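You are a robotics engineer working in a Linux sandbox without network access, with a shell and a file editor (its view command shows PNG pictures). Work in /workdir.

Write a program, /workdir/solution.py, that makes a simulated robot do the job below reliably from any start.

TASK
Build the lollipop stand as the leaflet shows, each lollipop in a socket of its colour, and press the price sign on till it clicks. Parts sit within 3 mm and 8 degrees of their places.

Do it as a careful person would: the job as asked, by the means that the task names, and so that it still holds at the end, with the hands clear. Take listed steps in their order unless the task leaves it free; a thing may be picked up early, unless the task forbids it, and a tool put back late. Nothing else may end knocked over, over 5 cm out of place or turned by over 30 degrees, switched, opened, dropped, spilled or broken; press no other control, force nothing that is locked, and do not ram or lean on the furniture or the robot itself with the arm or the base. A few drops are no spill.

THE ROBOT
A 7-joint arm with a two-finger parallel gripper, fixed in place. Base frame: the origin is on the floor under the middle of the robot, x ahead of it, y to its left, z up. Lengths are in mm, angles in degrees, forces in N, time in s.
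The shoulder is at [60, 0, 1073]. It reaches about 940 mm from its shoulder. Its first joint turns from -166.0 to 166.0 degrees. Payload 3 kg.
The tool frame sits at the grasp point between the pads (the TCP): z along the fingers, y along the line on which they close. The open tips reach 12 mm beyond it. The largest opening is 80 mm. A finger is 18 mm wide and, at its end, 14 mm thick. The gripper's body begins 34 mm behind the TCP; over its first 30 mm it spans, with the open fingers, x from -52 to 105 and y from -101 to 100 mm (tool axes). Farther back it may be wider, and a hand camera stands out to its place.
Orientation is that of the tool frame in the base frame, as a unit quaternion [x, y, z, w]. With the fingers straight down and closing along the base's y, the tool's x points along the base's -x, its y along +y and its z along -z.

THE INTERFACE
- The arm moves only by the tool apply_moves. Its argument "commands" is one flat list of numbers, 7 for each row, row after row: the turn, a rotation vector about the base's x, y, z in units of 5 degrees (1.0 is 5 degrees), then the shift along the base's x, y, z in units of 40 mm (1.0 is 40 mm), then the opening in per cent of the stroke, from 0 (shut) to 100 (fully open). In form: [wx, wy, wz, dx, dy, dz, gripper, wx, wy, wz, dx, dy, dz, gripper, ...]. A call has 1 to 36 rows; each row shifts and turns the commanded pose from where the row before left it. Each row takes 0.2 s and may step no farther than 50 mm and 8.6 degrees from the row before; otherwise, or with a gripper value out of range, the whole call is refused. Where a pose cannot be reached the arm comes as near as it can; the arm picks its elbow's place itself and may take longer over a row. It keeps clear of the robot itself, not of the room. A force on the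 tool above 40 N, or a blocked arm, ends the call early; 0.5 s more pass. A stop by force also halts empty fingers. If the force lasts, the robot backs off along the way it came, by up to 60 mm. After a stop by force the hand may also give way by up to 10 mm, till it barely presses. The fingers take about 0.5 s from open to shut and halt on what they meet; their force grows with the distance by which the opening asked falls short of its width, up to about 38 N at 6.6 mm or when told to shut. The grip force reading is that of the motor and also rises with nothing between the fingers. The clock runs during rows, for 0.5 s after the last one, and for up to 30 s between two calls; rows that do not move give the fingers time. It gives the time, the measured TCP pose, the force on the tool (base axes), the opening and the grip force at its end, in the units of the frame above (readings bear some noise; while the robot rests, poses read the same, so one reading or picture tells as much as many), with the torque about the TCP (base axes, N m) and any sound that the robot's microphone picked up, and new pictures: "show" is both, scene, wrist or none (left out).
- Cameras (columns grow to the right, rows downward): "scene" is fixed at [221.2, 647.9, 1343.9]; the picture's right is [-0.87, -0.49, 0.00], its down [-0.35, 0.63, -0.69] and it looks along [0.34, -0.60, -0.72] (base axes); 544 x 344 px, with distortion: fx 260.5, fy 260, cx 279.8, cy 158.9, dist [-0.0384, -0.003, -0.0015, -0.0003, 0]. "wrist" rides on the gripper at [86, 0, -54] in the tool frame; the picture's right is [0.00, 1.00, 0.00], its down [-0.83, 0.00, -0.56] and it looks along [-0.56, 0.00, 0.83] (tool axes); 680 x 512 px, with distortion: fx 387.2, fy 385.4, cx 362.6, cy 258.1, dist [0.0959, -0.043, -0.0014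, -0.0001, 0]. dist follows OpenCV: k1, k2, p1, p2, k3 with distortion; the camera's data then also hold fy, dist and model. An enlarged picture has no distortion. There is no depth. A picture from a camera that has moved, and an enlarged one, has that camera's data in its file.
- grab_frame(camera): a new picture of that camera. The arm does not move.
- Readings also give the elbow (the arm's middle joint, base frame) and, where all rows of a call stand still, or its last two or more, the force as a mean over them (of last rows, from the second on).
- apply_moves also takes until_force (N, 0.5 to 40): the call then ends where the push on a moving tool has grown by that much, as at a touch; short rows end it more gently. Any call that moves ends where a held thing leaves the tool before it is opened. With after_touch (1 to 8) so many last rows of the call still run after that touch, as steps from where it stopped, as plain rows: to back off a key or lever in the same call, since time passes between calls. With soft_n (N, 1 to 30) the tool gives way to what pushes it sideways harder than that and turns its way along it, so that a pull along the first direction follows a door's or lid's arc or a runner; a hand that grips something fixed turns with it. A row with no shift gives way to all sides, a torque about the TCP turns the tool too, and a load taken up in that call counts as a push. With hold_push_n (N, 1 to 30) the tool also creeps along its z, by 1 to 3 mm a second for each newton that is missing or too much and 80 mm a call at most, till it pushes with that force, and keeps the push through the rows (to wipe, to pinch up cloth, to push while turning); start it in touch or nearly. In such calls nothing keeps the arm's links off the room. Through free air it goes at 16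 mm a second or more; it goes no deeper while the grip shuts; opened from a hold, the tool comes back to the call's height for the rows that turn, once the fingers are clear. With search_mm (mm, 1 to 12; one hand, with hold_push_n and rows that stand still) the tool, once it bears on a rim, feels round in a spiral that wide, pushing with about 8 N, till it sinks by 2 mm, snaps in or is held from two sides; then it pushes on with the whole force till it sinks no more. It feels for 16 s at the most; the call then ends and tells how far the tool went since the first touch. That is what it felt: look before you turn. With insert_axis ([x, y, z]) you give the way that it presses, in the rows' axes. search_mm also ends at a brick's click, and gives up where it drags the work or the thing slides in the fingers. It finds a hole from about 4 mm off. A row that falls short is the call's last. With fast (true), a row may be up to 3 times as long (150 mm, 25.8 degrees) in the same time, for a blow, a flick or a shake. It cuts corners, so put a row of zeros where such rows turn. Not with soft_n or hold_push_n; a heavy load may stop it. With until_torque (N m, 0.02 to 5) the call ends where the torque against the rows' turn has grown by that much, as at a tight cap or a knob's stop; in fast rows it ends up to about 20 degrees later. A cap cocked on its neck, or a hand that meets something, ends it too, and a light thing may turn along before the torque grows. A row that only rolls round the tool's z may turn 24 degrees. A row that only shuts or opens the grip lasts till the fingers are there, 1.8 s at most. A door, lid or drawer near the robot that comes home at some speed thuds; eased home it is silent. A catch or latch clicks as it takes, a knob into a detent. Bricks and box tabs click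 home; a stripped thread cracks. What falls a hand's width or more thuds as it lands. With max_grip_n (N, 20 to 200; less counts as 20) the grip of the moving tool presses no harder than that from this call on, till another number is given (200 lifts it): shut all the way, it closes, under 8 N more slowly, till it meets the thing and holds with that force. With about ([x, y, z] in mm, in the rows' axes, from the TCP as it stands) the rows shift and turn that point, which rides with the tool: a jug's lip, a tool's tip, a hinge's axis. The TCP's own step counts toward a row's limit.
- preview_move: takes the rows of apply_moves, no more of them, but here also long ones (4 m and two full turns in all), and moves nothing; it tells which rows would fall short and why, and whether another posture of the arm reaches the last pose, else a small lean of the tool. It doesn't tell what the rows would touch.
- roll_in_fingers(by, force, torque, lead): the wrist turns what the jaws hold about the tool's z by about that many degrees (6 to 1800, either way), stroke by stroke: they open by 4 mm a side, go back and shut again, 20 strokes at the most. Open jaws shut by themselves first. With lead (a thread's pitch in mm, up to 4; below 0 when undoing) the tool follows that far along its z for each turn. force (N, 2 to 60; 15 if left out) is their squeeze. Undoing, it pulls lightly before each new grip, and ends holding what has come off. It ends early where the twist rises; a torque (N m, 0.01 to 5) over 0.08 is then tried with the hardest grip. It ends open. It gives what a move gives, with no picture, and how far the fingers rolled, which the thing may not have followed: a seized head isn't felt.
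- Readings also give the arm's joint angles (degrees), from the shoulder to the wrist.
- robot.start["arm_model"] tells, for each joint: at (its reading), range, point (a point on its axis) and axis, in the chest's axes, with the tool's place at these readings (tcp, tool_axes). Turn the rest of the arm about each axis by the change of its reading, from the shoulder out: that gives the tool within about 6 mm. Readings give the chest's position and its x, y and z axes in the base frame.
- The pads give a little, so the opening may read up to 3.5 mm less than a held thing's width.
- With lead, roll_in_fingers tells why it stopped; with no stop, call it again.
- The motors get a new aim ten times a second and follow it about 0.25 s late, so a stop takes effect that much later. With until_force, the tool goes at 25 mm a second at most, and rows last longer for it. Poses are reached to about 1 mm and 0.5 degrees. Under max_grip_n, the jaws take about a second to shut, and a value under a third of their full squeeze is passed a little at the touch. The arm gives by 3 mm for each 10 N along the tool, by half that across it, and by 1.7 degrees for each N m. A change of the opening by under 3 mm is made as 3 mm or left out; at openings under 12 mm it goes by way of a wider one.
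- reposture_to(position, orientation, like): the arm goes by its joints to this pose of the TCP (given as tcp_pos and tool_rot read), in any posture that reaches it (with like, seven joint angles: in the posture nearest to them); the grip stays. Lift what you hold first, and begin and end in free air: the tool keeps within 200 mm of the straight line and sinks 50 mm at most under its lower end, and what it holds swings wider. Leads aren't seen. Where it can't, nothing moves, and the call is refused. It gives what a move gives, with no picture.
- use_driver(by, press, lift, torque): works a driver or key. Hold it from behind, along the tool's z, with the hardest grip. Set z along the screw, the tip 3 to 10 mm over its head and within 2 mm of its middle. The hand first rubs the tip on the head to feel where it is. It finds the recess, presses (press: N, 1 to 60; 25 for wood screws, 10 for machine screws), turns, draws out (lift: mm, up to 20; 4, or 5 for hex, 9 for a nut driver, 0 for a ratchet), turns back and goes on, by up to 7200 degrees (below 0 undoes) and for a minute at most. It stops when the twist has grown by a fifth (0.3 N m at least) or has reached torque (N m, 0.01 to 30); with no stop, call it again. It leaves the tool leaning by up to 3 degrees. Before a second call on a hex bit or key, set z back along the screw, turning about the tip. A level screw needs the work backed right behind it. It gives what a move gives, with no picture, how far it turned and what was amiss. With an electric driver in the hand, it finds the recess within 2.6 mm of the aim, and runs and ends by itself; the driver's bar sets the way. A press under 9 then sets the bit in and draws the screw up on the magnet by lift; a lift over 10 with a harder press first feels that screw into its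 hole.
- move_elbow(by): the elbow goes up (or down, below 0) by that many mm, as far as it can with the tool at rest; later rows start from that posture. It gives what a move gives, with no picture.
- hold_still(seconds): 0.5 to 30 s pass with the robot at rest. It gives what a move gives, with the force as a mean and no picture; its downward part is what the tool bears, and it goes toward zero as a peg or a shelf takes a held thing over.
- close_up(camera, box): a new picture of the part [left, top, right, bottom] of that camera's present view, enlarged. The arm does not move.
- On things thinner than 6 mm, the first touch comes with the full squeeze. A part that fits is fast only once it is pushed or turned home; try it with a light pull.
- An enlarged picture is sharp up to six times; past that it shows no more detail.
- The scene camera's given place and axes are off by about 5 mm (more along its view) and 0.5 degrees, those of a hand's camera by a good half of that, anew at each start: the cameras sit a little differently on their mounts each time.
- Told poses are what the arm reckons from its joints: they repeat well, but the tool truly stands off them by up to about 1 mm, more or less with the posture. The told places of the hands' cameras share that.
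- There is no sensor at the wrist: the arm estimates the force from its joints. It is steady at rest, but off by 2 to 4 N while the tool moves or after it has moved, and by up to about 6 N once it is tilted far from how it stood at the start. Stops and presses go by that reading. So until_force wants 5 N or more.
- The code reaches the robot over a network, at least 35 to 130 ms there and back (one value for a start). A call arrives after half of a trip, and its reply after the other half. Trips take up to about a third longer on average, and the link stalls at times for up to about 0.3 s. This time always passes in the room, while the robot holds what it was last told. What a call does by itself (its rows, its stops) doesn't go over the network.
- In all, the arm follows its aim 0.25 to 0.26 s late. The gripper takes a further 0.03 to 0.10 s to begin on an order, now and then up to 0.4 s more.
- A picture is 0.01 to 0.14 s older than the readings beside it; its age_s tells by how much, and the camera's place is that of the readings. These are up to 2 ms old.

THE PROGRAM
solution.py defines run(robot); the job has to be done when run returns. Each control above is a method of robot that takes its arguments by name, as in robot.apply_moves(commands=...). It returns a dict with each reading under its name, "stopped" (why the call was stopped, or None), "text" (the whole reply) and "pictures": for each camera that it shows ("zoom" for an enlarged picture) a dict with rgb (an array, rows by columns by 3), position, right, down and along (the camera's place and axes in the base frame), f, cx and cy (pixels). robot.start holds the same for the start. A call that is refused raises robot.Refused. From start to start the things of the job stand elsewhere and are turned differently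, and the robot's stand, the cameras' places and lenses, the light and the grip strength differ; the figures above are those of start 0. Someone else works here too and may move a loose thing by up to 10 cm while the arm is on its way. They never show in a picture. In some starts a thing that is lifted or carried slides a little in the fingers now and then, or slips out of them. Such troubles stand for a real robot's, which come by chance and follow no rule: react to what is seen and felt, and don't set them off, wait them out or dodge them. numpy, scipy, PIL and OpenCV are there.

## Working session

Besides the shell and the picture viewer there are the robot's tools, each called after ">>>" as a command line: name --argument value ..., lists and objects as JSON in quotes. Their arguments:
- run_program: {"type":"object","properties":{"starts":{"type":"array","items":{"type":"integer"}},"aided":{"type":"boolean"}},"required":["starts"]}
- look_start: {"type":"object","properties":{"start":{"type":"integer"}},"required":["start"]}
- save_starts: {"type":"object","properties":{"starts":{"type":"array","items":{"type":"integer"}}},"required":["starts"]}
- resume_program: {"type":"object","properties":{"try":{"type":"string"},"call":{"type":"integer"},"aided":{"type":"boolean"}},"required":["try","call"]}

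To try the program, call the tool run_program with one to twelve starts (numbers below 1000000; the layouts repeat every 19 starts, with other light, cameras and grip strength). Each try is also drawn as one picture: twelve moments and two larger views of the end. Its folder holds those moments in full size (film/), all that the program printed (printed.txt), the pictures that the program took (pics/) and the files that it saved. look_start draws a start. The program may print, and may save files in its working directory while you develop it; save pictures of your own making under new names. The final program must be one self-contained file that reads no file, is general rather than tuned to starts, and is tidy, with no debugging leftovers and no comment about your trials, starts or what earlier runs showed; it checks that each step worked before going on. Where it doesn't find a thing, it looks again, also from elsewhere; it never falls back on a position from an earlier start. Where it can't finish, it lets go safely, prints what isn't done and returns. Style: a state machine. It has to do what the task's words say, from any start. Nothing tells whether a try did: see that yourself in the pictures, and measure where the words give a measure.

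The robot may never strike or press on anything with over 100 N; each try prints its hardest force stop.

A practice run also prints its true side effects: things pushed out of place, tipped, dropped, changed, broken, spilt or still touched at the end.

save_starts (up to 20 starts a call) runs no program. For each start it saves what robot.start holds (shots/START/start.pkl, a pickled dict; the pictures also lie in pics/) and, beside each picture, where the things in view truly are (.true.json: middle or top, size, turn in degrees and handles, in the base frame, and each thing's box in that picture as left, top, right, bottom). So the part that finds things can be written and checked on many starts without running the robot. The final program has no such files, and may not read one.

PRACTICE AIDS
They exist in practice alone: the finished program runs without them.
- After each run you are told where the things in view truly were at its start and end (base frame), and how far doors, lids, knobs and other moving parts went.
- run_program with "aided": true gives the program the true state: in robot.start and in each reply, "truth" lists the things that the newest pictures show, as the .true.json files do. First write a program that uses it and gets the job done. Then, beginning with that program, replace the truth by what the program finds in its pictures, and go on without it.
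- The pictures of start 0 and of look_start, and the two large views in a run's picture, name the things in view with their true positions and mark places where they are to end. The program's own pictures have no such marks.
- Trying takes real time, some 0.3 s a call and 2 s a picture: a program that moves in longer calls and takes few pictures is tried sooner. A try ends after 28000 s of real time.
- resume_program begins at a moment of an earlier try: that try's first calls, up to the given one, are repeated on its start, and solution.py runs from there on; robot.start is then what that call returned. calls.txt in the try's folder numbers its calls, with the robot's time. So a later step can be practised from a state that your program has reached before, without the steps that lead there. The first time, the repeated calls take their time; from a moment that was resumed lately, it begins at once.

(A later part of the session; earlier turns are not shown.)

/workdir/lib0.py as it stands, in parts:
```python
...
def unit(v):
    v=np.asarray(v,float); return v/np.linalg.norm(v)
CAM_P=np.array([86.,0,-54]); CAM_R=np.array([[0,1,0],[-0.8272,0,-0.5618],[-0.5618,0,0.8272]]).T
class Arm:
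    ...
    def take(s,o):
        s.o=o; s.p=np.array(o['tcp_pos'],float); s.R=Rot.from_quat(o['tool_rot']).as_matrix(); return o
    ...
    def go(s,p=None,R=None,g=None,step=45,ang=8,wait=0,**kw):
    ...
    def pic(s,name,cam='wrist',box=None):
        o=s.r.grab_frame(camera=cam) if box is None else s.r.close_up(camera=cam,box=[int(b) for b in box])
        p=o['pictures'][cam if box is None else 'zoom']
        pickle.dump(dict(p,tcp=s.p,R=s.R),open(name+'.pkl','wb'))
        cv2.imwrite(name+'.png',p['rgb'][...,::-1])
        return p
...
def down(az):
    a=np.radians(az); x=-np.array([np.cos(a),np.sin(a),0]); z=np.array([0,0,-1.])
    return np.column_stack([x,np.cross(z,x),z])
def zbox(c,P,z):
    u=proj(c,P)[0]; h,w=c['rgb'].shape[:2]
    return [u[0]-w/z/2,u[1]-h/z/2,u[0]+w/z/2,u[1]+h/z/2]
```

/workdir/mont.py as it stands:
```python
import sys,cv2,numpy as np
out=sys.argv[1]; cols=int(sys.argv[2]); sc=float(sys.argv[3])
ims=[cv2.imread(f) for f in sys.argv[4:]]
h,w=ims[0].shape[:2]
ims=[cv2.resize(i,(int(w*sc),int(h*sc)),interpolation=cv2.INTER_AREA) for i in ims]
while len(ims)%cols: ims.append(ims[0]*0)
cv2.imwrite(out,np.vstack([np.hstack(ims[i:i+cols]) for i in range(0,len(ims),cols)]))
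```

View /workdir/tmp/a.png

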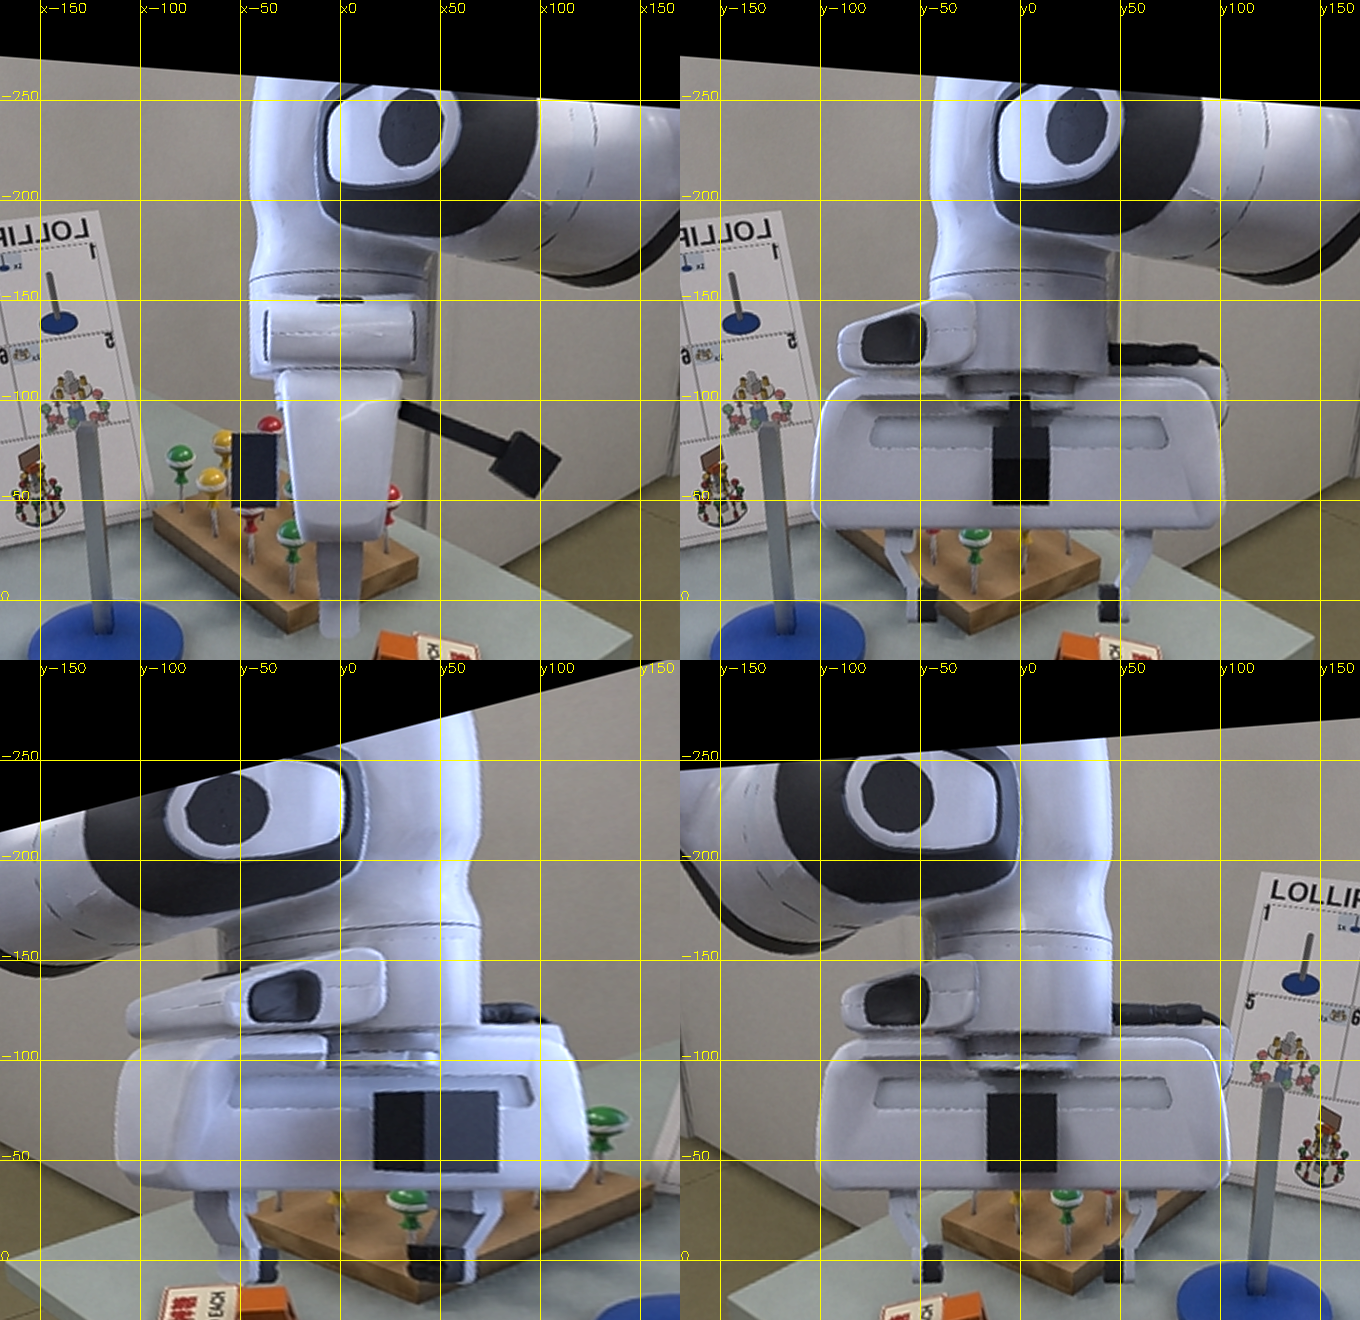

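View /workdir/tmp/b.png

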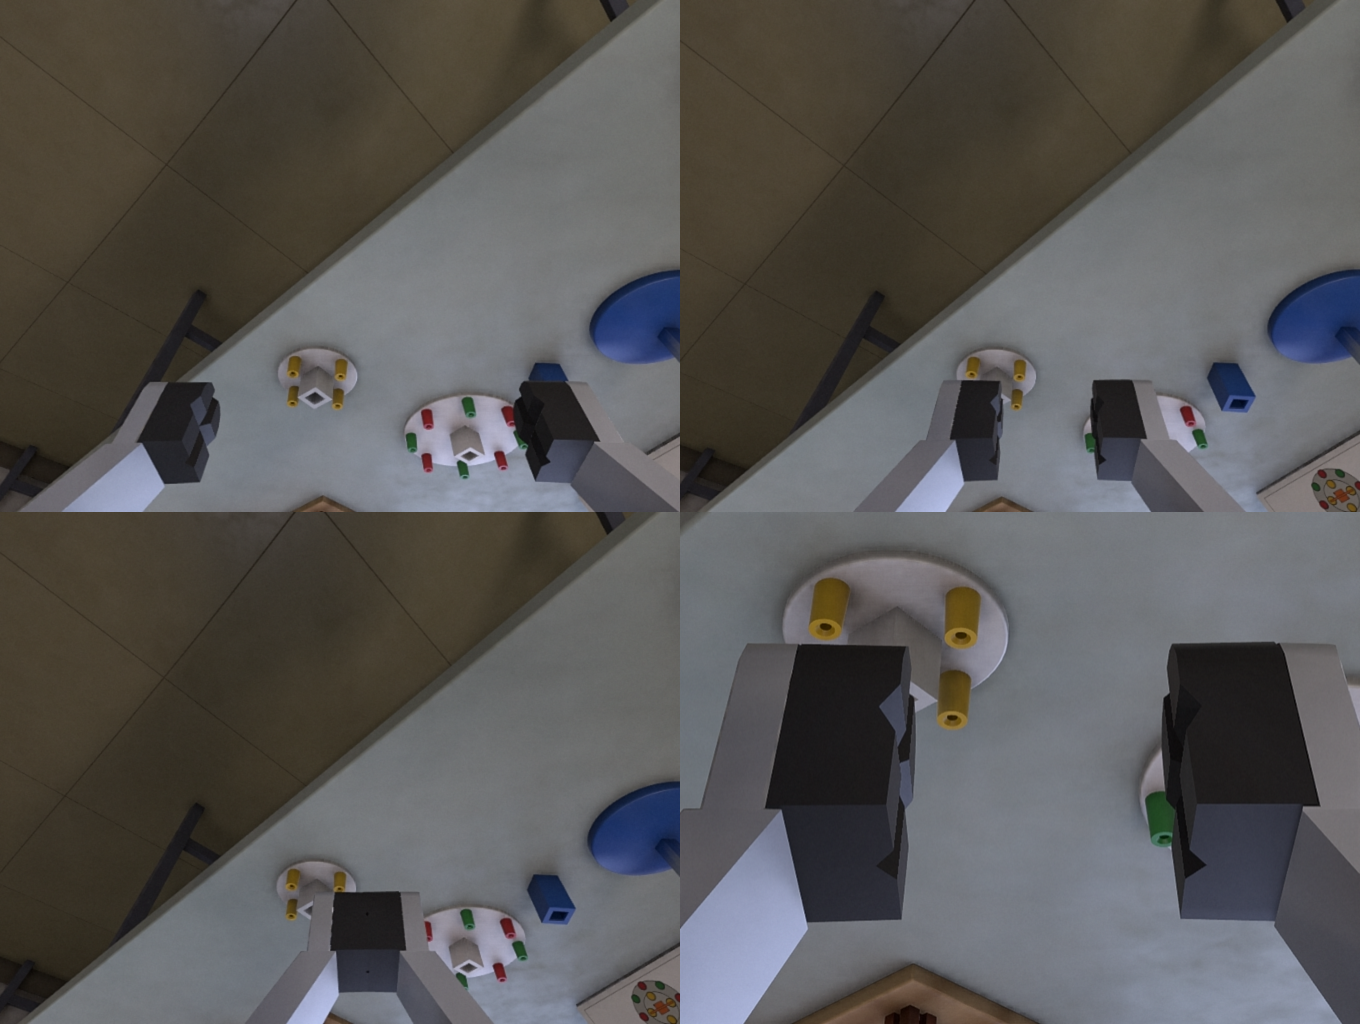

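```bash
cd /workdir; cat lib0.py > solution.py; cat >> solution.py <<'E'
def tilt(az,t,yaw=0):
    R=down(az); R=Rot.from_rotvec(R[:,1]*np.radians(-t)).as_matrix()@R
    return R
def run(robot):
    a=Arm(robot)
    a.go([400,350,1100],down(45))
    for g in (100,60,25):
        a.go(g=g,wait=5); print('W',g,a.o['gripper_width'])
        a.pic('fing%d_a'%g,box=[100,330,370,512]); a.pic('fing%d_b'%g,box=[360,330,630,512])
    a.go(g=100)
    V={'sign':([370,308,752],2.6,[(40,0,240),(-20,0,240),(100,0,240),(40,-30,240),(40,25,260),(130,20,240)]),
       'spacer':([718,243,762],5,[(10,0,240),(-40,10,240),(0,30,260)]),
       'large':([841,165,757],1.7,[(10,0,260),(-40,20,260),(50,25,260),(10,35,300)]),
       'small':([725,-27,757],3,[(0,0,240),(-60,0,240),(60,0,240),(0,-25,240),(0,30,260)]),
       'ball':([407,460,790],2.5,[(45,0,260),(0,30,260),(90,30,260),(45,-25,260)]),
       'top':([630,333,935],5,[(30,0,220),(-30,0,220),(90,0,220),(30,-30,220),(30,35,220)]),
       'base':([630,333,760],2.4,[(30,0,350),(-30,10,350),(30,30,330)])}
    for nm,(P,z,views) in V.items():
        P=np.array(P,float)
        for i,(az,t,d) in enumerate(views):
            R=tilt(az,t)
            tp=P-R@CAM_P-R@CAM_R[:,2]*d
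            H=max(1030,tp[2])
            a.go([a.p[0],a.p[1],max(H,a.p[2])]); a.go([tp[0],tp[1],H],R); a.go(tp,R,wait=2)
            c=dict(position=a.p+a.R@CAM_P,right=a.R@CAM_R[:,0],down=a.R@CAM_R[:,1],along=a.R@CAM_R[:,2],f=387.2,cx=362.6,cy=258.1,rgb=np.zeros((512,680)))
            a.pic('%s%d'%(nm,i),box=zbox(c,P,z))
    a.go([a.p[0],a.p[1],1050]); a.go([550,150,1050],down(15)); a.go([550,150,850],down(15))
    print('small moves')
    for d in ([0,0,0],[0,0,0],[.3,0,0],[.3,0,0],[.3,0,0],[-.5,0,0],[0,.5,0],[0,.5,0],[0,-1,0],[0,0,-10],[0,0,-10],[0,0,10],[1,1,0],[0,0,0]):
        p=a.p.copy(); R=a.R.copy()
        a.take(robot.apply_moves(commands=[0,0,0]+[x/40 for x in d]+[100]+[0,0,0,0,0,0,100]))
        print(d,np.round(a.p-p,2),np.round(Rot.from_matrix(a.R@R.T).as_rotvec(degrees=True),2),a.o['tool_rot'])
    print(robot.preview_move(commands=[0,0,0,400/40,0,0,100]))
    print(robot.preview_move(commands=[0,0,0,100/40,0,0,100]))
E
sed -i 's/R=Rot.from_rotvec(R\[:,1\]\*np.radians(-t))/R=Rot.from_rotvec(R[:,1]*np.radians(-t))/' solution.py; python3 -c "
exec(open('solution.py').read())
print(tilt(0,30)[:,2])"
```

```text
[ 0.5        0.        -0.8660254]
```

>>> run_program --starts '[2]'

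```text
start 2: the program ran to its end; ended at 194 s after 150 calls; force stops 0; side effects: none; picture: runs/006_start2/film.png
truly, at the start (base frame, mm): lollipop stand foot middle [630.0, 333.0, 843.0], turned -5.0 degrees; large socket wheel middle [841.0, 165.0, 757.0], turned -130.0 degrees; square spacer middle [718.0, 243.0, 762.0], turned 177.0 degrees; small socket wheel middle [725.0, -27.0, 757.0], turned 129.0 degrees; strawberry lollipop middle [522.0, 514.0, 790.0], turned 139.0 degrees; apple lollipop middle [484.0, 392.0, 790.0], turned 139.0 degrees; strawberry lollipop middle [521.0, 592.0, 790.0], turned 139.0 degrees; apple lollipop middle [484.0, 470.0, 790.0], turned 139.0 degrees; strawberry lollipop middle [407.0, 460.0, 790.0], turned 139.0 degrees; apple lollipop middle [598.0, 524.0, 790.0], turned 139.0 degrees; strawberry lollipop middle [524.0, 438.0, 790.0], turned 139.0 degrees; apple lollipop middle [483.0, 550.0, 790.0], turned 139.0 degrees; mango lollipop middle [444.0, 427.0, 790.0], turned 139.0 degrees; mango lollipop middle [560.0, 557.0, 790.0], turned 139.0 degrees; mango lollipop middle [445.0, 504.0, 790.0], turned 139.0 degrees; mango lollipop middle [562.0, 480.0, 790.0], turned 139.0 degrees
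truly, at the end (base frame, mm): lollipop stand foot middle [630.0, 333.0, 843.0], turned -5.0 degrees; large socket wheel middle [841.0, 165.0, 757.0], turned -130.0 degrees; square spacer middle [718.0, 243.0, 762.0], turned 177.0 degrees; small socket wheel middle [725.0, -27.0, 757.0], turned 129.0 degrees; strawberry lollipop middle [522.0, 514.0, 790.0], turned 139.0 degrees; apple lollipop middle [484.0, 392.0, 790.0], turned 139.0 degrees; strawberry lollipop middle [521.0, 592.0, 790.0], turned 139.0 degrees; apple lollipop middle [484.0, 470.0, 790.0], turned 139.0 degrees; strawberry lollipop middle [407.0, 460.0, 790.0], turned 139.0 degrees; apple lollipop middle [598.0, 524.0, 790.0], turned 139.0 degrees; strawberry lollipop middle [524.0, 438.0, 790.0], turned 139.0 degrees; apple lollipop middle [483.0, 550.0, 790.0], turned 139.0 degrees; mango lollipop middle [444.0, 427.0, 790.0], turned 139.0 degrees; mango lollipop middle [560.0, 557.0, 790.0], turned 139.0 degrees; mango lollipop middle [445.0, 504.0, 790.0], turned 139.0 degrees; mango lollipop middle [562.0, 480.0, 790.0], turned 139.0 degrees
0.7 -0.9] 0.38 F [-1.1, -1.1, 1.0] T [-0.16, -0.1, 0.05] w 79.8 0.2 None q [157.7, 33.6, -121.5, 153.1, 63.4, 26.8, -44.5]
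go t=173.4 [460.6 235.2 899.9] err [-0.   0.2  0.3] 0.52 F [-1.4, -1.5, 1.4] T [-0.07, -0.16, 0.03] w 79.8 0.0 None q [117.1, 20.7, -73.4, 147.1, 103.6, 9.9, -81.3]
go t=177.8 [ 460.6  235.4 1050. ] err [-0.3  0.6  0.4] 0.24 F [-1.3, -0.2, 1.3] T [-0.21, -0.2, -0.04] w 79.8 0.1 None q [-75.6, 9.9, 115.1, 124.6, 155.0, -32.2, -154.1]
go t=178.6 [ 550  150 1050] err [-84.3  80.4  -1.9] 31.49 F [-1.2, -0.1, 0.8] T [-0.28, -0.15, 0.09] w 79.8 0.1 None q [-75.1, 6.6, 110.5, 122.3, 164.1, -32.7, -163.7]
go t=179.7 [550 150 850] err [-75.9  72.  179.9] 28.83 F [-0.6, 0.0, -0.1] T [-0.16, -0.11, 0.03] w 79.8 0.1 None q [-51.7, 7.0, 85.8, 121.6, 163.3, -32.7, -162.6]
small moves
[0, 0, 0] [-0.1  0.1 -0.1] [0. 0. 0.] [-0.23, 0.947, 0.056, 0.219]
[0, 0, 0] [0. 0. 0.] [0. 0. 0.] [-0.23, 0.947, 0.056, 0.219]
[0.3, 0, 0] [0. 0. 0.] [0. 0. 0.] [-0.23, 0.947, 0.056, 0.219]
[0.3, 0, 0] [0. 0. 0.] [0. 0. 0.] [-0.23, 0.947, 0.056, 0.219]
[0.3, 0, 0] [ 1.1  0.2 -0.1] [0. 0. 0.] [-0.23, 0.947, 0.056, 0.219]
[-0.5, 0, 0] [0.  0.1 0. ] [0. 0. 0.] [-0.23, 0.947, 0.056, 0.219]
[0, 0.5, 0] [0. 0. 0.] [0. 0. 0.] [-0.23, 0.947, 0.056, 0.219]
[0, 0.5, 0] [-0.5  0.9  0.1] [0. 0. 0.] [-0.23, 0.947, 0.056, 0.219]
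[0, -1, 0] [ 0.4 -1.  -0.3] [0. 0. 0.] [-0.23, 0.947, 0.056, 0.219]
[0, 0, -10] [-0.5 -0.2 -9.3] [0.11 0.03 0.03] [-0.23, 0.947, 0.057, 0.219]
[0, 0, -10] [  0.   -0.3 -10.5] [-0.11 -0.03 -0.03] [-0.23, 0.947, 0.056, 0.219]
[0, 0, 10] [ 0.   0.  10.3] [0. 0. 0.] [-0.23, 0.947, 0.056, 0.219]
[1, 1, 0] [ 0.8  0.9 -0.1] [0. 0. 0.] [-0.23, 0.947, 0.056, 0.219]
[0, 0, 0] [ 0.   0.  -0.1] [0. 0. 0.] [-0.23, 0.947, 0.056, 0.219]
{'stopped': None, 'text': 'would fall short: row 1 (row 1: joint 5, 6 at its end (1 is at the shoulder); short by 355.0 mm and 1.0 degrees; another posture of the arm reaches the last pose)', 'would fall short': 'row 1 (row 1: joint 5, 6 at its end (1 is at the shoulder); short by 355.0 mm and 1.0 degrees; another posture of the arm reaches the last pose)', 'pictures': {}}
{'stopped': None, 'text': 'would fall short: row 1 (row 1: joint 5, 6 at its end (1 is at the shoulder); short by 55.0 mm and 1.0 degrees; another posture of the arm reaches the last pose)', 'would fall short': 'row 1 (row 1: joint 5, 6 at its end (1 is at the shoulder); short by 55.0 mm and 1.0 degrees; another posture of the arm reaches the last pose)', 'pictures': {}}
```

```bash
cd /workdir; grep '^go' runs/006_start2/printed.txt | sed -E 's/ F .* q / q /' | awk 'NR>6 && (NR%3==2)' | cut -c1-150; R=runs/006_start2; python3 mont.py tmp/a.png 4 0.62 $R/sign?.png $R/ball?.png $R/top?.png $R/base0.png
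```

```text
go t=15.3 [332.6 276.6 896.5] err [0.  0.1 0.6] 0.12 q [68.0, -8.5, -23.9, 158.1, -6.7, 29.8, 10.2]
go t=20.5 [324.1 324.7 896.5] err [-0.6 -0.  -0.4] 0.22 q [58.7, -3.1, -7.9, 152.8, -1.0, 30.3, 71.4]
go t=27.1 [378.5 259.9 896.5] err [-0.3  0.1 -0. ] 0.28 q [76.2, -5.3, -38.0, 154.0, -6.4, 30.4, -56.4]
go t=32.5 [393.  327.3 901.6] err [ 0.4 -0.3  0.6] 0.08 q [71.3, 19.4, -28.7, 119.8, 10.3, 73.6, -4.0]
go t=37.4 [276.2 229.3 872.6] err [-1.000e+00  1.000e-01  1.499e+02] 0.52 q [91.9, -77.2, -50.5, 173.7, -69.3, 65.3, 52.4]
go t=43.2 [431.3 235.  871.1] err [ 0.2  0.1 -0.2] 0.28 q [115.9, -81.8, -95.0, 140.0, -71.1, 69.4, -58.9]
go t=50.1 [669.9 234.5 906.5] err [ 0.5  0.6 -0.1] 0.36 q [147.4, -56.0, -112.1, 99.0, -57.0, 66.9, 42.6]
go t=55.2 [661.9 290.  895.9] err [-1.   0.4 -0.5] 0.32 q [159.9, -49.4, -121.7, 99.3, -59.3, 61.3, 100.8]
go t=60.2 [585.4 243.  871.5] err [ 0.4  0.5 -1. ] 0.54 q [143.4, -38.6, -118.8, 128.2, -97.2, 37.4, 96.2]
go t=65.2 [781.8 154.6 918.1] err [-0.2  0.1  0.5] 0.35 q [153.6, -62.7, -117.7, 74.1, -54.8, 73.8, 26.0]
go t=70.6 [755.6 236.7 887.8] err [-0.6  0.9  0.6] 0.23 q [162.4, -57.7, -124.1, 84.9, -72.5, 66.0, 97.3]
go t=77.0 [762.3  71.2 877.6] err [-0.5 -0.4 -0.1] 0.33 q [124.7, -73.9, -107.5, 99.1, -69.7, 46.4, -14.2]
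go t=82.2 [664.7 133.9 868.7] err [-0.3  0.4  0.3] 0.35 q [125.9, -53.4, -115.6, 122.0, -110.3, 32.2, 75.0]
go t=86.9 [676.2 -27.  901.5] err [ 0.3 -0.2 -0.3] 0.28 q [117.4, -54.5, -109.0, 107.9, -58.6, 64.7, 32.1]
go t=93.7 [700.6  15.3 901.5] err [-0.3  0.5 -0.1] 0.25 q [129.3, -48.4, -118.3, 103.3, -49.5, 60.1, 90.2]
go t=100.3 [700.6 -69.3 901.5] err [-0.2  0.4  0.2] 0.38 q [115.4, -64.4, -104.1, 100.9, -66.7, 72.6, -30.6]
go t=105.8 [741.8 -27.  908.6] err [-0.7  0.3 -0.2] 0.64 q [149.0, -68.7, -118.4, 56.3, -49.5, 104.2, 16.7]
go t=111.2 [592.4 -27.  866.5] err [-0.1 -0.4 -0.4] 0.34 q [97.0, -50.8, -109.2, 136.5, -108.1, 32.1, 67.9]
go t=118.7 [364.5 417.5 951.1] err [-0.5  1.2  0.3] 0.14 q [154.2, -28.3, -98.3, 130.4, -36.7, 51.4, 35.0]
go t=123.5 [274.4 460.  899.5] err [-0.2 -0.3 -0.2] 0.26 q [122.9, 13.3, -53.7, 140.3, -40.4, 27.3, 106.6]
go t=129.4 [407.  327.4 899.5] err [-0.2 -0.   0.1] 0.36 q [124.9, -62.0, -100.4, 145.8, -78.1, 31.7, -6.2]
go t=135.9 [416.6 469.6 961.4] err [ 0.1 -0.1 -0.6] 0.39 q [94.7, 43.3, -56.2, 90.1, 31.7, 91.9, -13.6]
go t=140.3 [ 597.4  314.2 1063. ] err [0.3 0.7 0. ] 0.09 q [89.0, 30.5, -69.9, 100.8, 30.4, 70.5, -18.9]
go t=144.7 [ 597.4  351.8 1063. ] err [ 0.3  0.2 -0.2] 0.48 q [90.9, 42.0, -76.0, 94.4, 41.9, 77.8, 38.4]
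go t=150.5 [ 630.   295.4 1063. ] err [-0.4 -0.  -0.1] 0.36 q [76.0, 27.5, -58.0, 96.9, 24.8, 69.3, -77.9]
go t=154.7 [ 657.2  348.7 1064.6] err [ -6.8 -11.3  -0.6] 12.69 q [41.5, 63.0, -46.0, 24.5, 34.9, 123.0, -19.8]
go t=159.6 [ 539.8  280.9 1018.3] err [0.3 0.5 0.2] 0.30 q [131.9, 13.0, -95.4, 140.9, 53.4, 8.7, -40.7]
go t=163.4 [534.2 277.7 995.5] err [-0.4 -0.2  0.2] 0.21 q [106.4, 27.1, -81.1, 122.1, 32.2, 57.9, -22.3]
go t=168.2 [500.2 407.9 972.7] err [-0.4 -0.5  0.2] 0.39 q [114.4, 51.1, -80.8, 113.2, 47.8, 61.4, 44.0]
go t=173.4 [460.6 235.2 899.9] err [-0.   0.2  0.3] 0.52 q [117.1, 20.7, -73.4, 147.1, 103.6, 9.9, -81.3]
go t=179.7 [550 150 850] err [-75.9  72.  179.9] 28.83 q [-51.7, 7.0, 85.8, 121.6, 163.3, -32.7, -162.6]
```

View /workdir/tmp/a.png

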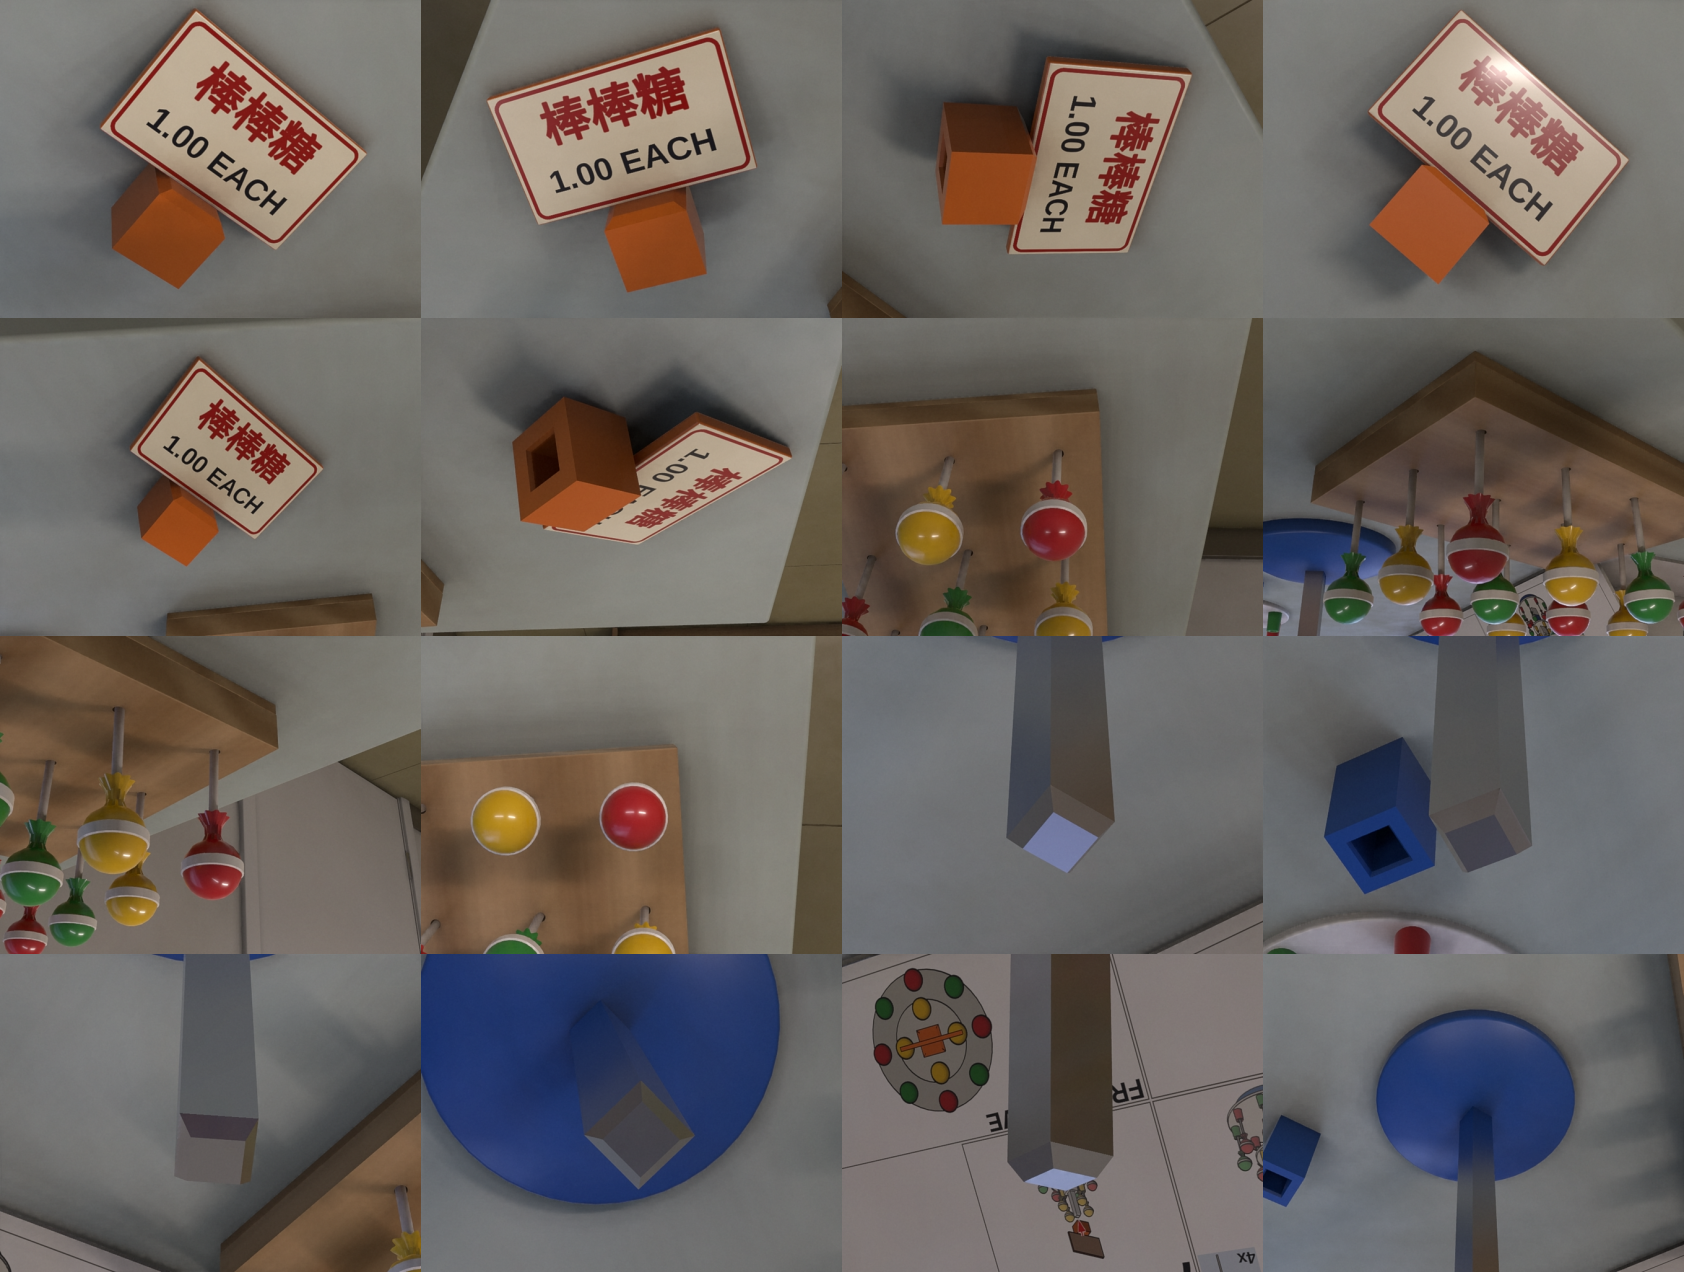

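```bash
cd /workdir; cat > geo.py <<'E'
"""dev tool: measure part dimensions by multi-view edge fitting"""
import numpy as np, cv2, pickle
from lib0 import *
from scipy.ndimage import gaussian_filter1d
def T4(R=np.eye(3),p=(0,0,0)):
    T=np.eye(4); T[:3,:3]=R; T[:3,3]=p; return T
def exp6(x): return T4(Rot.from_rotvec(np.radians(x[3:6])).as_matrix(),x[:3])
def xf(T,P): return P@T[:3,:3].T+T[:3,3]
def line(a,b,n=8):
    a,b=np.array(a,float),np.array(b,float); t=(np.arange(n)+.8)/(n+.6)
    return np.hstack([a+t[:,None]*(b-a),np.tile(unit(b-a),(n,1))])
def rect(hx,hy,z,n=6,c=(0,0)):
    q=[(c[0]+sx*hx,c[1]+sy*hy,z) for sx,sy in((1,1),(-1,1),(-1,-1),(1,-1))]
    return np.vstack([line(q[i],q[(i+1)%4],n) for i in range(4)])
def posts(hx,hy,z0,z1,n=6,c=(0,0)):
    return np.vstack([line((c[0]+sx*hx,c[1]+sy*hy,z0),(c[0]+sx*hx,c[1]+sy*hy,z1),n) for sx,sy in((1,1),(-1,1),(-1,-1),(1,-1))])
def circ(c,r,z,n=16):
    a=np.arange(n)*2*np.pi/n
    return np.column_stack([c[0]+r*np.cos(a),c[1]+r*np.sin(a),0*a+z,-np.sin(a),np.cos(a),0*a])
def sides(c,r,z0,z1,eye,n=4):
    d=eye[:2]-c; a=np.arctan2(d[1],d[0]); b=np.arccos(min(1,r/np.linalg.norm(d)))
    return np.vstack([line((c[0]+r*np.cos(a+s*b),c[1]+r*np.sin(a+s*b),z0),(c[0]+r*np.cos(a+s*b),c[1]+r*np.sin(a+s*b),z1),n) for s in(1,-1)])
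def outline(c,r,eye,n=40):
    v=eye-c; d=np.linalg.norm(v); v=v/d; e=unit(np.cross(v,[.01,.02,1])); f=np.cross(v,e); a=np.arange(n)[:,None]*2*np.pi/n
    rr=r*np.sqrt(1-r*r/d/d)
    return np.hstack([c+v*r*r/d+rr*(np.cos(a)*e+np.sin(a)*f),-np.sin(a)*e+np.cos(a)*f])
def prism(c,rx,ry,z0,z1,n=4):
    a=np.arange(n)*2*np.pi/n; A=np.column_stack([np.cos(a),np.sin(a),0*a])
    b=A[:,:2]@c+np.where(np.arange(n)%2,ry,rx)*(np.cos(np.pi/n) if n>4 else 1)
    return np.vstack([A,[0,0,1],[0,0,-1]]),np.r_[b,z1,-z0]
def hidden(P,eye,solids,eps=.25):
    h=np.zeros(len(P),bool); D=eye-P
    for A,b in solids:
        num=b-eps-P@A.T; den=D@A.T; den[np.abs(den)<1e-9]=1e-9; t=num/den
        h|=np.where(den<0,t,0).max(1).clip(0)<np.where(den>0,t,1).min(1).clip(None,1)
    return h
def camT(c): return T4(np.column_stack([c['right'],c['down'],c['along']]),c['position'])
def pr(c,Q): return np.column_stack([c['cx']+c['f']*Q[:,0]/Q[:,2],c['cy']+c.get('fy',c['f'])*Q[:,1]/Q[:,2]])
def measure(img,uv,n,rad):
    st=max(.5,rad/12); s=np.arange(-30,31)*st; t=n[:,::-1]*[1,-1]
    prof=0
    for k in(-2,-1,0,1,2):
        q=(uv[:,None]+s[None,:,None]*n[:,None]+k*t[:,None]).astype(np.float32)
        prof=prof+cv2.remap(img,q[...,0],q[...,1],cv2.INTER_LINEAR,borderMode=cv2.BORDER_REPLICATE)/5
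    g=np.linalg.norm(gaussian_filter1d(prof,max(1,1./st),axis=1,order=1),axis=2)
    g=g/(gaussian_filter1d(prof.mean(2),3,axis=1)+20)
    pk=(g[:,1:-1]>=g[:,2:])&(g[:,1:-1]>g[:,:-2]); w=g**2/(g**2+.02**2)
    i=np.argmax(pk*(w*g**.3*np.exp(-.5*(s/rad)**2))[:,1:-1],1)+1; k=np.arange(len(uv))
    a,b,c=g[k,i-1],g[k,i],g[k,i+1]
    return s[i]+st*np.clip(.5*(a-c)/(a-2*b+c-1e-9),-1,1),w[k,i]
def solve(views,model,x0,sig,rads,draw=None):
    """model(x,k)->(T_cam_part, edges, solids)"""
    x=np.array(x0,float); sig=np.array(sig,float)
    imgs=[v['rgb'].astype(np.float32) for v in views]
    for rad in rads:
        H=np.diag(1/sig**2); G=(np.array(x0)-x)/sig**2; info=[]
        for k,v in enumerate(views):
            T,E,S=model(x,k); eye=np.linalg.inv(T)[:3,3]
            Q=xf(T,E[:,:3]); uv=pr(v,Q); h,w=imgs[k].shape[:2]
            ok=~hidden(E[:,:3],eye,S)&(uv[:,0]>4)&(uv[:,0]<w-5)&(uv[:,1]>4)&(uv[:,1]<h-5)
            if not ok.any(): continue
            uv=uv[ok]; t=pr(v,xf(T,E[ok,:3]+.1*E[ok,3:]))-uv; t/=np.linalg.norm(t,axis=1)[:,None]; n=t[:,::-1]*[1,-1]
            sc=v['f']/Q[ok,2].mean()
            d,wt=measure(imgs[k],uv,n,rad*sc)
            J=np.zeros((len(uv),len(x)))
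            for j in range(len(x)):
                y=x.copy(); y[j]+=1e-3; T2,E2,_=model(y,k)
                J[:,j]=((pr(v,xf(T2,E2[ok,:3]))-uv)*n).sum(1)*1e3
            W=wt/(1+(d/(.6*rad*sc))**2)**2
            H+=J.T@(J*W[:,None]); G+=J.T@(W*d); info.append((k,uv,n,d,wt,sc))
        x+=np.linalg.solve(H,G)
    if draw:
        out=[]
        for k,uv,n,d,wt,sc in info:
            im=np.clip(views[k]['rgb']*1.3,0,255).astype(np.uint8).copy()
            for p,dd,w in zip(uv,d,wt): cv2.circle(im,tuple(np.round(p*8).astype(int)),12,(0,255,255) if abs(dd)<1.5 and w>.3 else (255,0,255),-1,cv2.LINE_AA,3)
            out.append(im)
        while len(out)%3: out.append(out[0]*0)
        cv2.imwrite(draw,np.vstack([np.hstack(out[i:i+3]) for i in range(0,len(out),3)])[...,::-1])
    print('inl',[(round(float(np.mean((abs(d)<1)&(wt>.3))),2),round(float(np.median(abs(d))/sc),3)) for k,uv,n,d,wt,sc in info])
    return x,np.sqrt(np.diag(np.linalg.inv(H)))
def load(run,name,n): return [pickle.load(open(f'runs/{run}/{name}{i}.pkl','rb')) for i in n]
def measure_part(views,shape,dims,pose,fixed={},rads=(3,3,3,2,2,1.5,1,1,.6,.6,.4,.3,.3,.2,.2),draw='tmp/a.png',he=np.zeros(6),psig=(5,5,.01,.01,.01,5),vs=2):
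    names=list(dims); nd=len(names)
    def model(x,k):
        D=dict(fixed,**dict(zip(names,x[:nd])))
        P=exp6(x[nd:nd+6]*[1,1,1,0,0,0])@pose@exp6(x[nd:nd+6]*[0,0,0,1,1,1])
        T=np.linalg.inv(camT(views[k])@exp6(he)@exp6(x[nd+6+6*k:nd+12+6*k]))@P
        return (T,)+shape(D,np.linalg.inv(T)[:3,3])
    x0=np.r_[[dims[n] for n in names],np.zeros(6+6*len(views))]
    sv=np.tile([vs]*3+[.15*vs]*3,len(views))
    x,_=solve(views,model,x0,np.r_[[.001]*nd,psig,sv],rads[:6])
    x,sd=solve(views,model,x,np.r_[[2]*nd,psig,sv],rads[5:],draw)
    print({n:(round(float(a),2),round(float(b),2)) for n,a,b in zip(names,x,sd)}); print('pose',np.round(x[nd:nd+6],2)); print(np.round(x[nd+6:].reshape(-1,6),2))
    return x
def at(x,y,z,yaw): return T4(Rot.from_euler('z',yaw,degrees=True).as_matrix(),(x,y,z))
E
cat > m1.py <<'E'
from geo import *
def wheel(n):
    def f(D,eye):
        E=[circ((0,0),D['r'],D['t'],60),rect(D['hub'],D['hub'],D['H']),rect(D['mouth'],D['mouth'],D['H'],4),posts(D['hub'],D['hub'],D['t'],D['H']),rect(D['hub'],D['hub'],D['t'])]
        S=[prism((0,0),D['r'],D['r'],0,D['t'],16),prism((0,0),D['hub'],D['hub'],0,D['H'])]
        for i in range(n):
            c=D['R']*np.array([np.cos(i*2*np.pi/n),np.sin(i*2*np.pi/n)])
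            E+=[circ(c,D['s'],D['h']),circ(c,D['s'],D['tb']),sides(c,D['s'],D['t'],D['h'],eye),circ(c,D['cs'],D['h'],12)]
            S.append(prism(c,D['s'],D['s'],0,D['h'],16))
        return np.vstack(E),S
    return f
measure_part(load('006_start2','small',range(5)),wheel(4),dict(t=5,tb=5,hub=14,H=35,mouth=8.5,R=36,s=7,h=23,cs=4.3),at(725,-27,740,129),dict(r=48))
measure_part(load('006_start2','large',range(4)),wheel(8),dict(t=5,tb=5,hub=14,H=35,mouth=8.5,R=70,s=7,h=23,cs=4.3),at(841,165,740,-130),dict(r=82),draw='tmp/b.png')
E
time python3 m1.py
```

```text
inl [(0.15, 0.61), (0.27, 0.537), (0.2, 0.52), (0.23, 0.549), (0.16, 0.597)]
inl [(0.41, 0.215), (0.56, 0.132), (0.5, 0.149), (0.52, 0.138), (0.37, 0.252)]
{'t': (3.64, 0.68), 'tb': (3.57, 0.69), 'hub': (14.09, 0.03), 'H': (34.31, 0.67), 'mouth': (8.45, 0.04), 'R': (37.01, 0.04), 's': (6.67, 0.03), 'h': (21.86, 0.68), 'cs': (4.04, 0.04)}
pose [ 0.63 -0.81  0.   -0.   -0.    0.52]
[[-2.26 -3.9  -0.61 -0.43  0.04  0.16]
 [-1.89 -3.83 -1.16 -0.55  0.21 -0.15]
 [-4.89 -4.21 -1.6  -0.29  0.59 -0.71]
 [ 4.71  7.6  -2.25  1.96 -1.5   0.36]
 [ 1.49 -4.32 -0.25 -0.33 -0.79  0.05]]
inl [(0.33, 0.625), (0.32, 0.665), (0.3, 0.706), (0.25, 0.836)]
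inl [(0.55, 0.319), (0.53, 0.296), (0.55, 0.295), (0.58, 0.314)]
{'t': (4.21, 0.74), 'tb': (4.57, 0.74), 'hub': (13.86, 0.05), 'H': (34.52, 0.73), 'mouth': (8.24, 0.09), 'R': (71.26, 0.11), 's': (6.8, 0.04), 'h': (22.25, 0.73), 'cs': (3.82, 0.11)}
pose [ 1.13  1.19  0.   -0.   -0.   -0.27]
[[-0.36 -4.29  2.32 -0.7   0.07  0.12]
 [ 0.14 -4.16  1.74 -0.44  0.01  0.07]
 [-1.36 -2.96  3.12 -0.26  0.02  0.12]
 [-0.43 -2.98  1.98 -0.12  0.01  0.15]]
real	0m13.226s
user	0m13.078s
sys	0m0.240s
```

View /workdir/tmp/a.png

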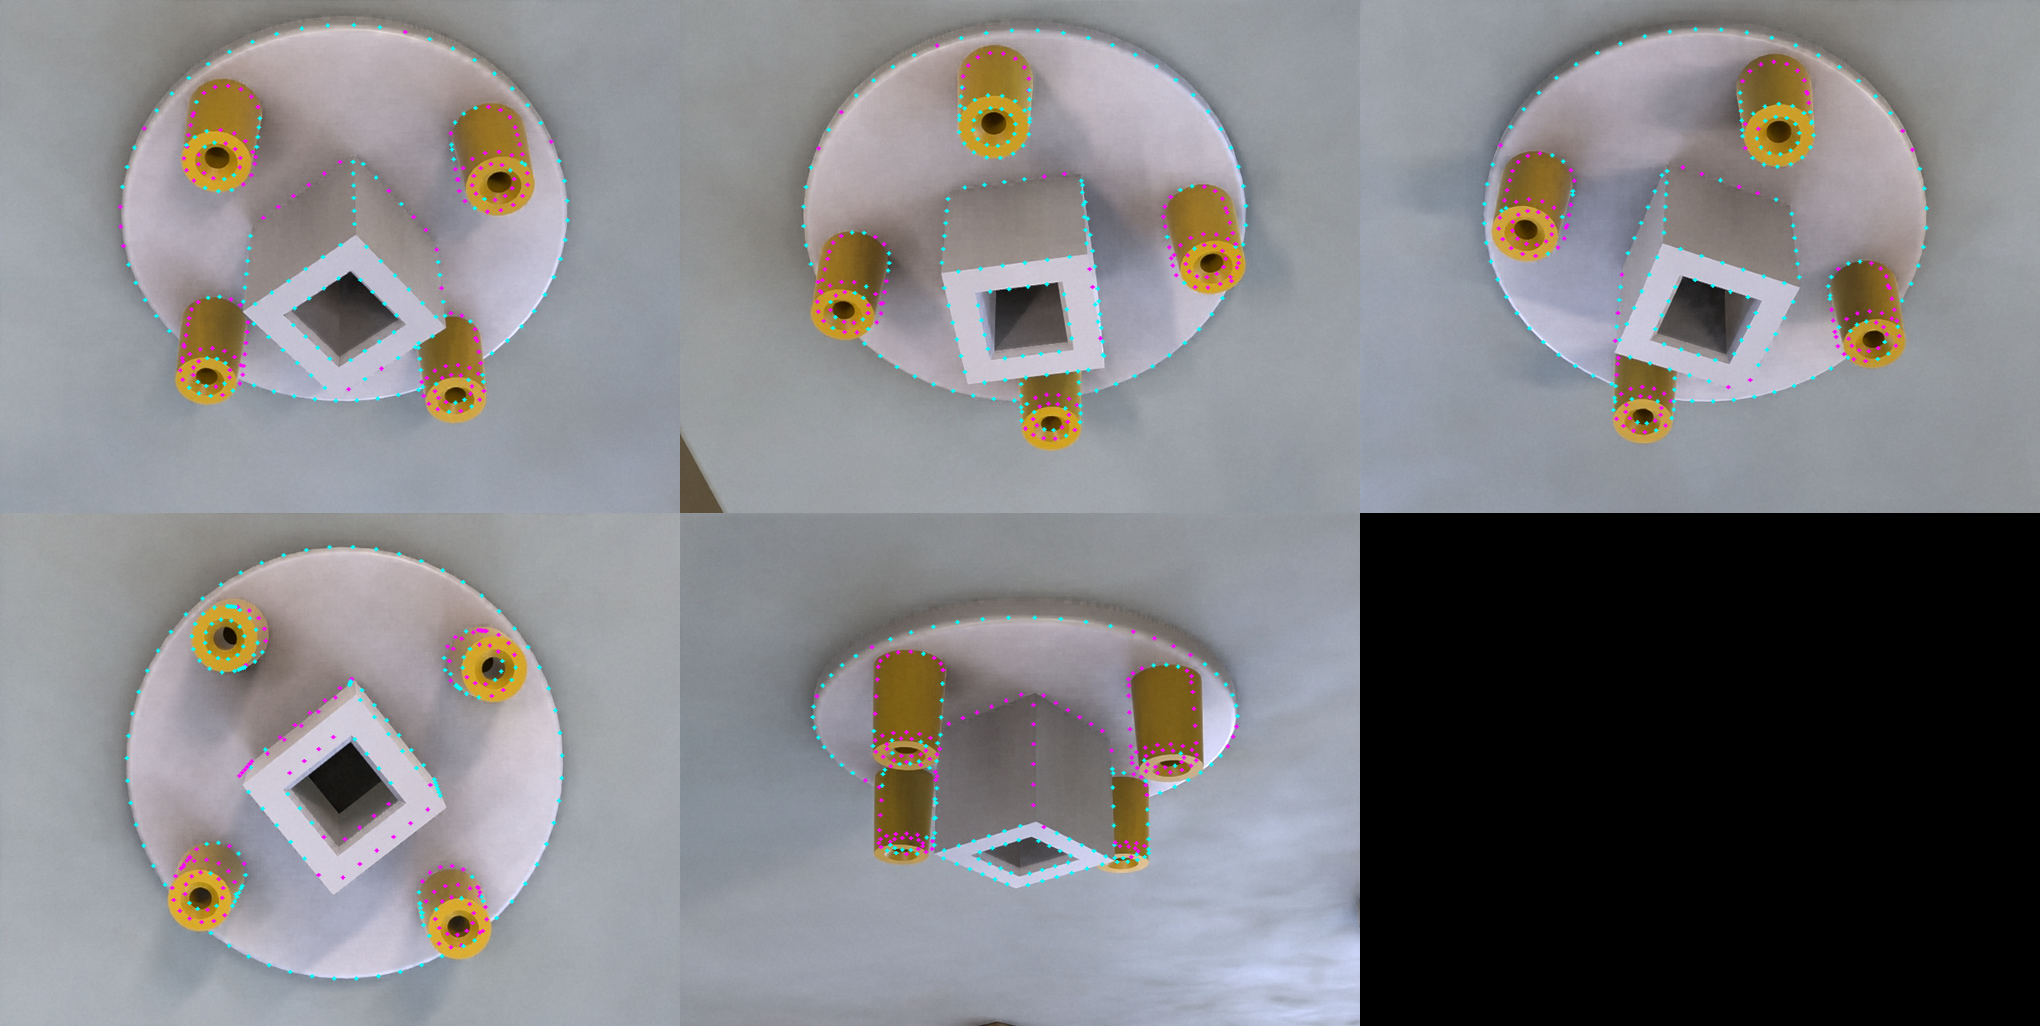

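```bash
cd /workdir; cat > m1.py <<'E'
from geo import *
def wheel(n):
    def f(D,eye):
        E=[circ((0,0),D['r'],D['t'],60),rect(D['hub'],D['hub'],D['H']),rect(D['mouth'],D['mouth'],D['H'],4),posts(D['hub'],D['hub'],D['tb'],D['H'])]
        S=[prism((0,0),D['r'],D['r'],0,D['t'],16),prism((0,0),D['hub'],D['hub'],0,D['H'])]
        for i in range(n):
            u=np.array([np.cos(i*2*np.pi/n),np.sin(i*2*np.pi/n)]); c=D['R']*u; cb=D['Rb']*u
            e=sides(c,D['s'],D['tb'],D['h'],eye); e[:,:2]+=(cb-c)*((D['h']-e[:,2:3])/(D['h']-D['tb']))
            b=circ(cb,D['sb'],D['tb']); b=b[((b[:,:2]-cb)@unit(eye[:2]-cb))>1]if 0 else b
            E+=[circ(c,D['s'],D['h']),b,e,circ(c,D['cs'],D['h'],12)]
            S.append(prism((c+cb)/2,D['s'],D['s'],0,D['h'],16))
        return np.vstack(E),S
    return f
he=np.array([-1,-3.5,1.5,-.3,0,0.1])
measure_part(load('006_start2','small',range(5)),wheel(4),dict(t=4,tb=4.5,hub=14,mouth=8.5,R=38,Rb=37,s=6.7,sb=6.7,h=25,cs=4.1),at(725,-27,740,129),dict(r=48,H=35),he=he,psig=(5,5,2,.01,.01,5),vs=1)
measure_part(load('006_start2','large',range(4)),wheel(8),dict(t=4,tb=4.5,hub=14,mouth=8.5,R=72,Rb=71,s=6.7,sb=6.7,h=25,cs=4.1),at(841,165,740,-130),dict(r=82,H=35),draw='tmp/b.png',he=he,psig=(5,5,2,.01,.01,5),vs=1)
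E
time python3 m1.py
```

```text
inl [(0.57, 0.181), (0.51, 0.2), (0.59, 0.164), (0.6, 0.165), (0.66, 0.139)]
inl [(0.81, 0.032), (0.83, 0.041), (0.83, 0.036), (0.93, 0.029), (0.84, 0.055)]
{'t': (4.1, 0.07), 'tb': (4.99, 0.08), 'hub': (14.09, 0.02), 'mouth': (8.47, 0.03), 'R': (38.11, 0.02), 'Rb': (38.07, 0.04), 's': (6.5, 0.01), 'sb': (7.47, 0.03), 'h': (24.94, 0.04), 'cs': (3.93, 0.02)}
pose [ 1.13  0.16 -3.04 -0.    0.    0.01]
[[-0.09 -0.05 -0.39  0.17 -0.01 -0.  ]
 [ 0.87 -1.04 -1.08  0.02  0.02  0.04]
 [-1.34 -0.24 -0.49  0.22  0.02  0.04]
 [-0.13  1.09 -0.69  0.08 -0.02  0.06]
 [-0.42 -1.6  -1.1   0.23  0.04 -0.01]]
inl [(0.65, 0.297), (0.61, 0.327), (0.65, 0.283), (0.66, 0.291)]
inl [(0.87, 0.064), (0.86, 0.083), (0.83, 0.097), (0.82, 0.175)]
{'t': (4.36, 0.12), 'tb': (4.96, 0.1), 'hub': (14.07, 0.05), 'mouth': (8.36, 0.1), 'R': (72.2, 0.06), 'Rb': (72.23, 0.07), 's': (6.44, 0.03), 'sb': (7.28, 0.05), 'h': (24.87, 0.08), 'cs': (3.82, 0.05)}
pose [ 2.22  0.61 -2.5   0.    0.   -0.32]
[[ 0.2   1.23 -0.45  0.17  0.    0.02]
 [ 1.34 -0.43 -1.15  0.16  0.02  0.  ]
 [-1.39 -0.5  -0.86  0.24 -0.03  0.03]
 [-0.27 -1.14 -0.89  0.19  0.02  0.02]]
real	0m12.819s
user	0m12.739s
sys	0m0.239s
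```

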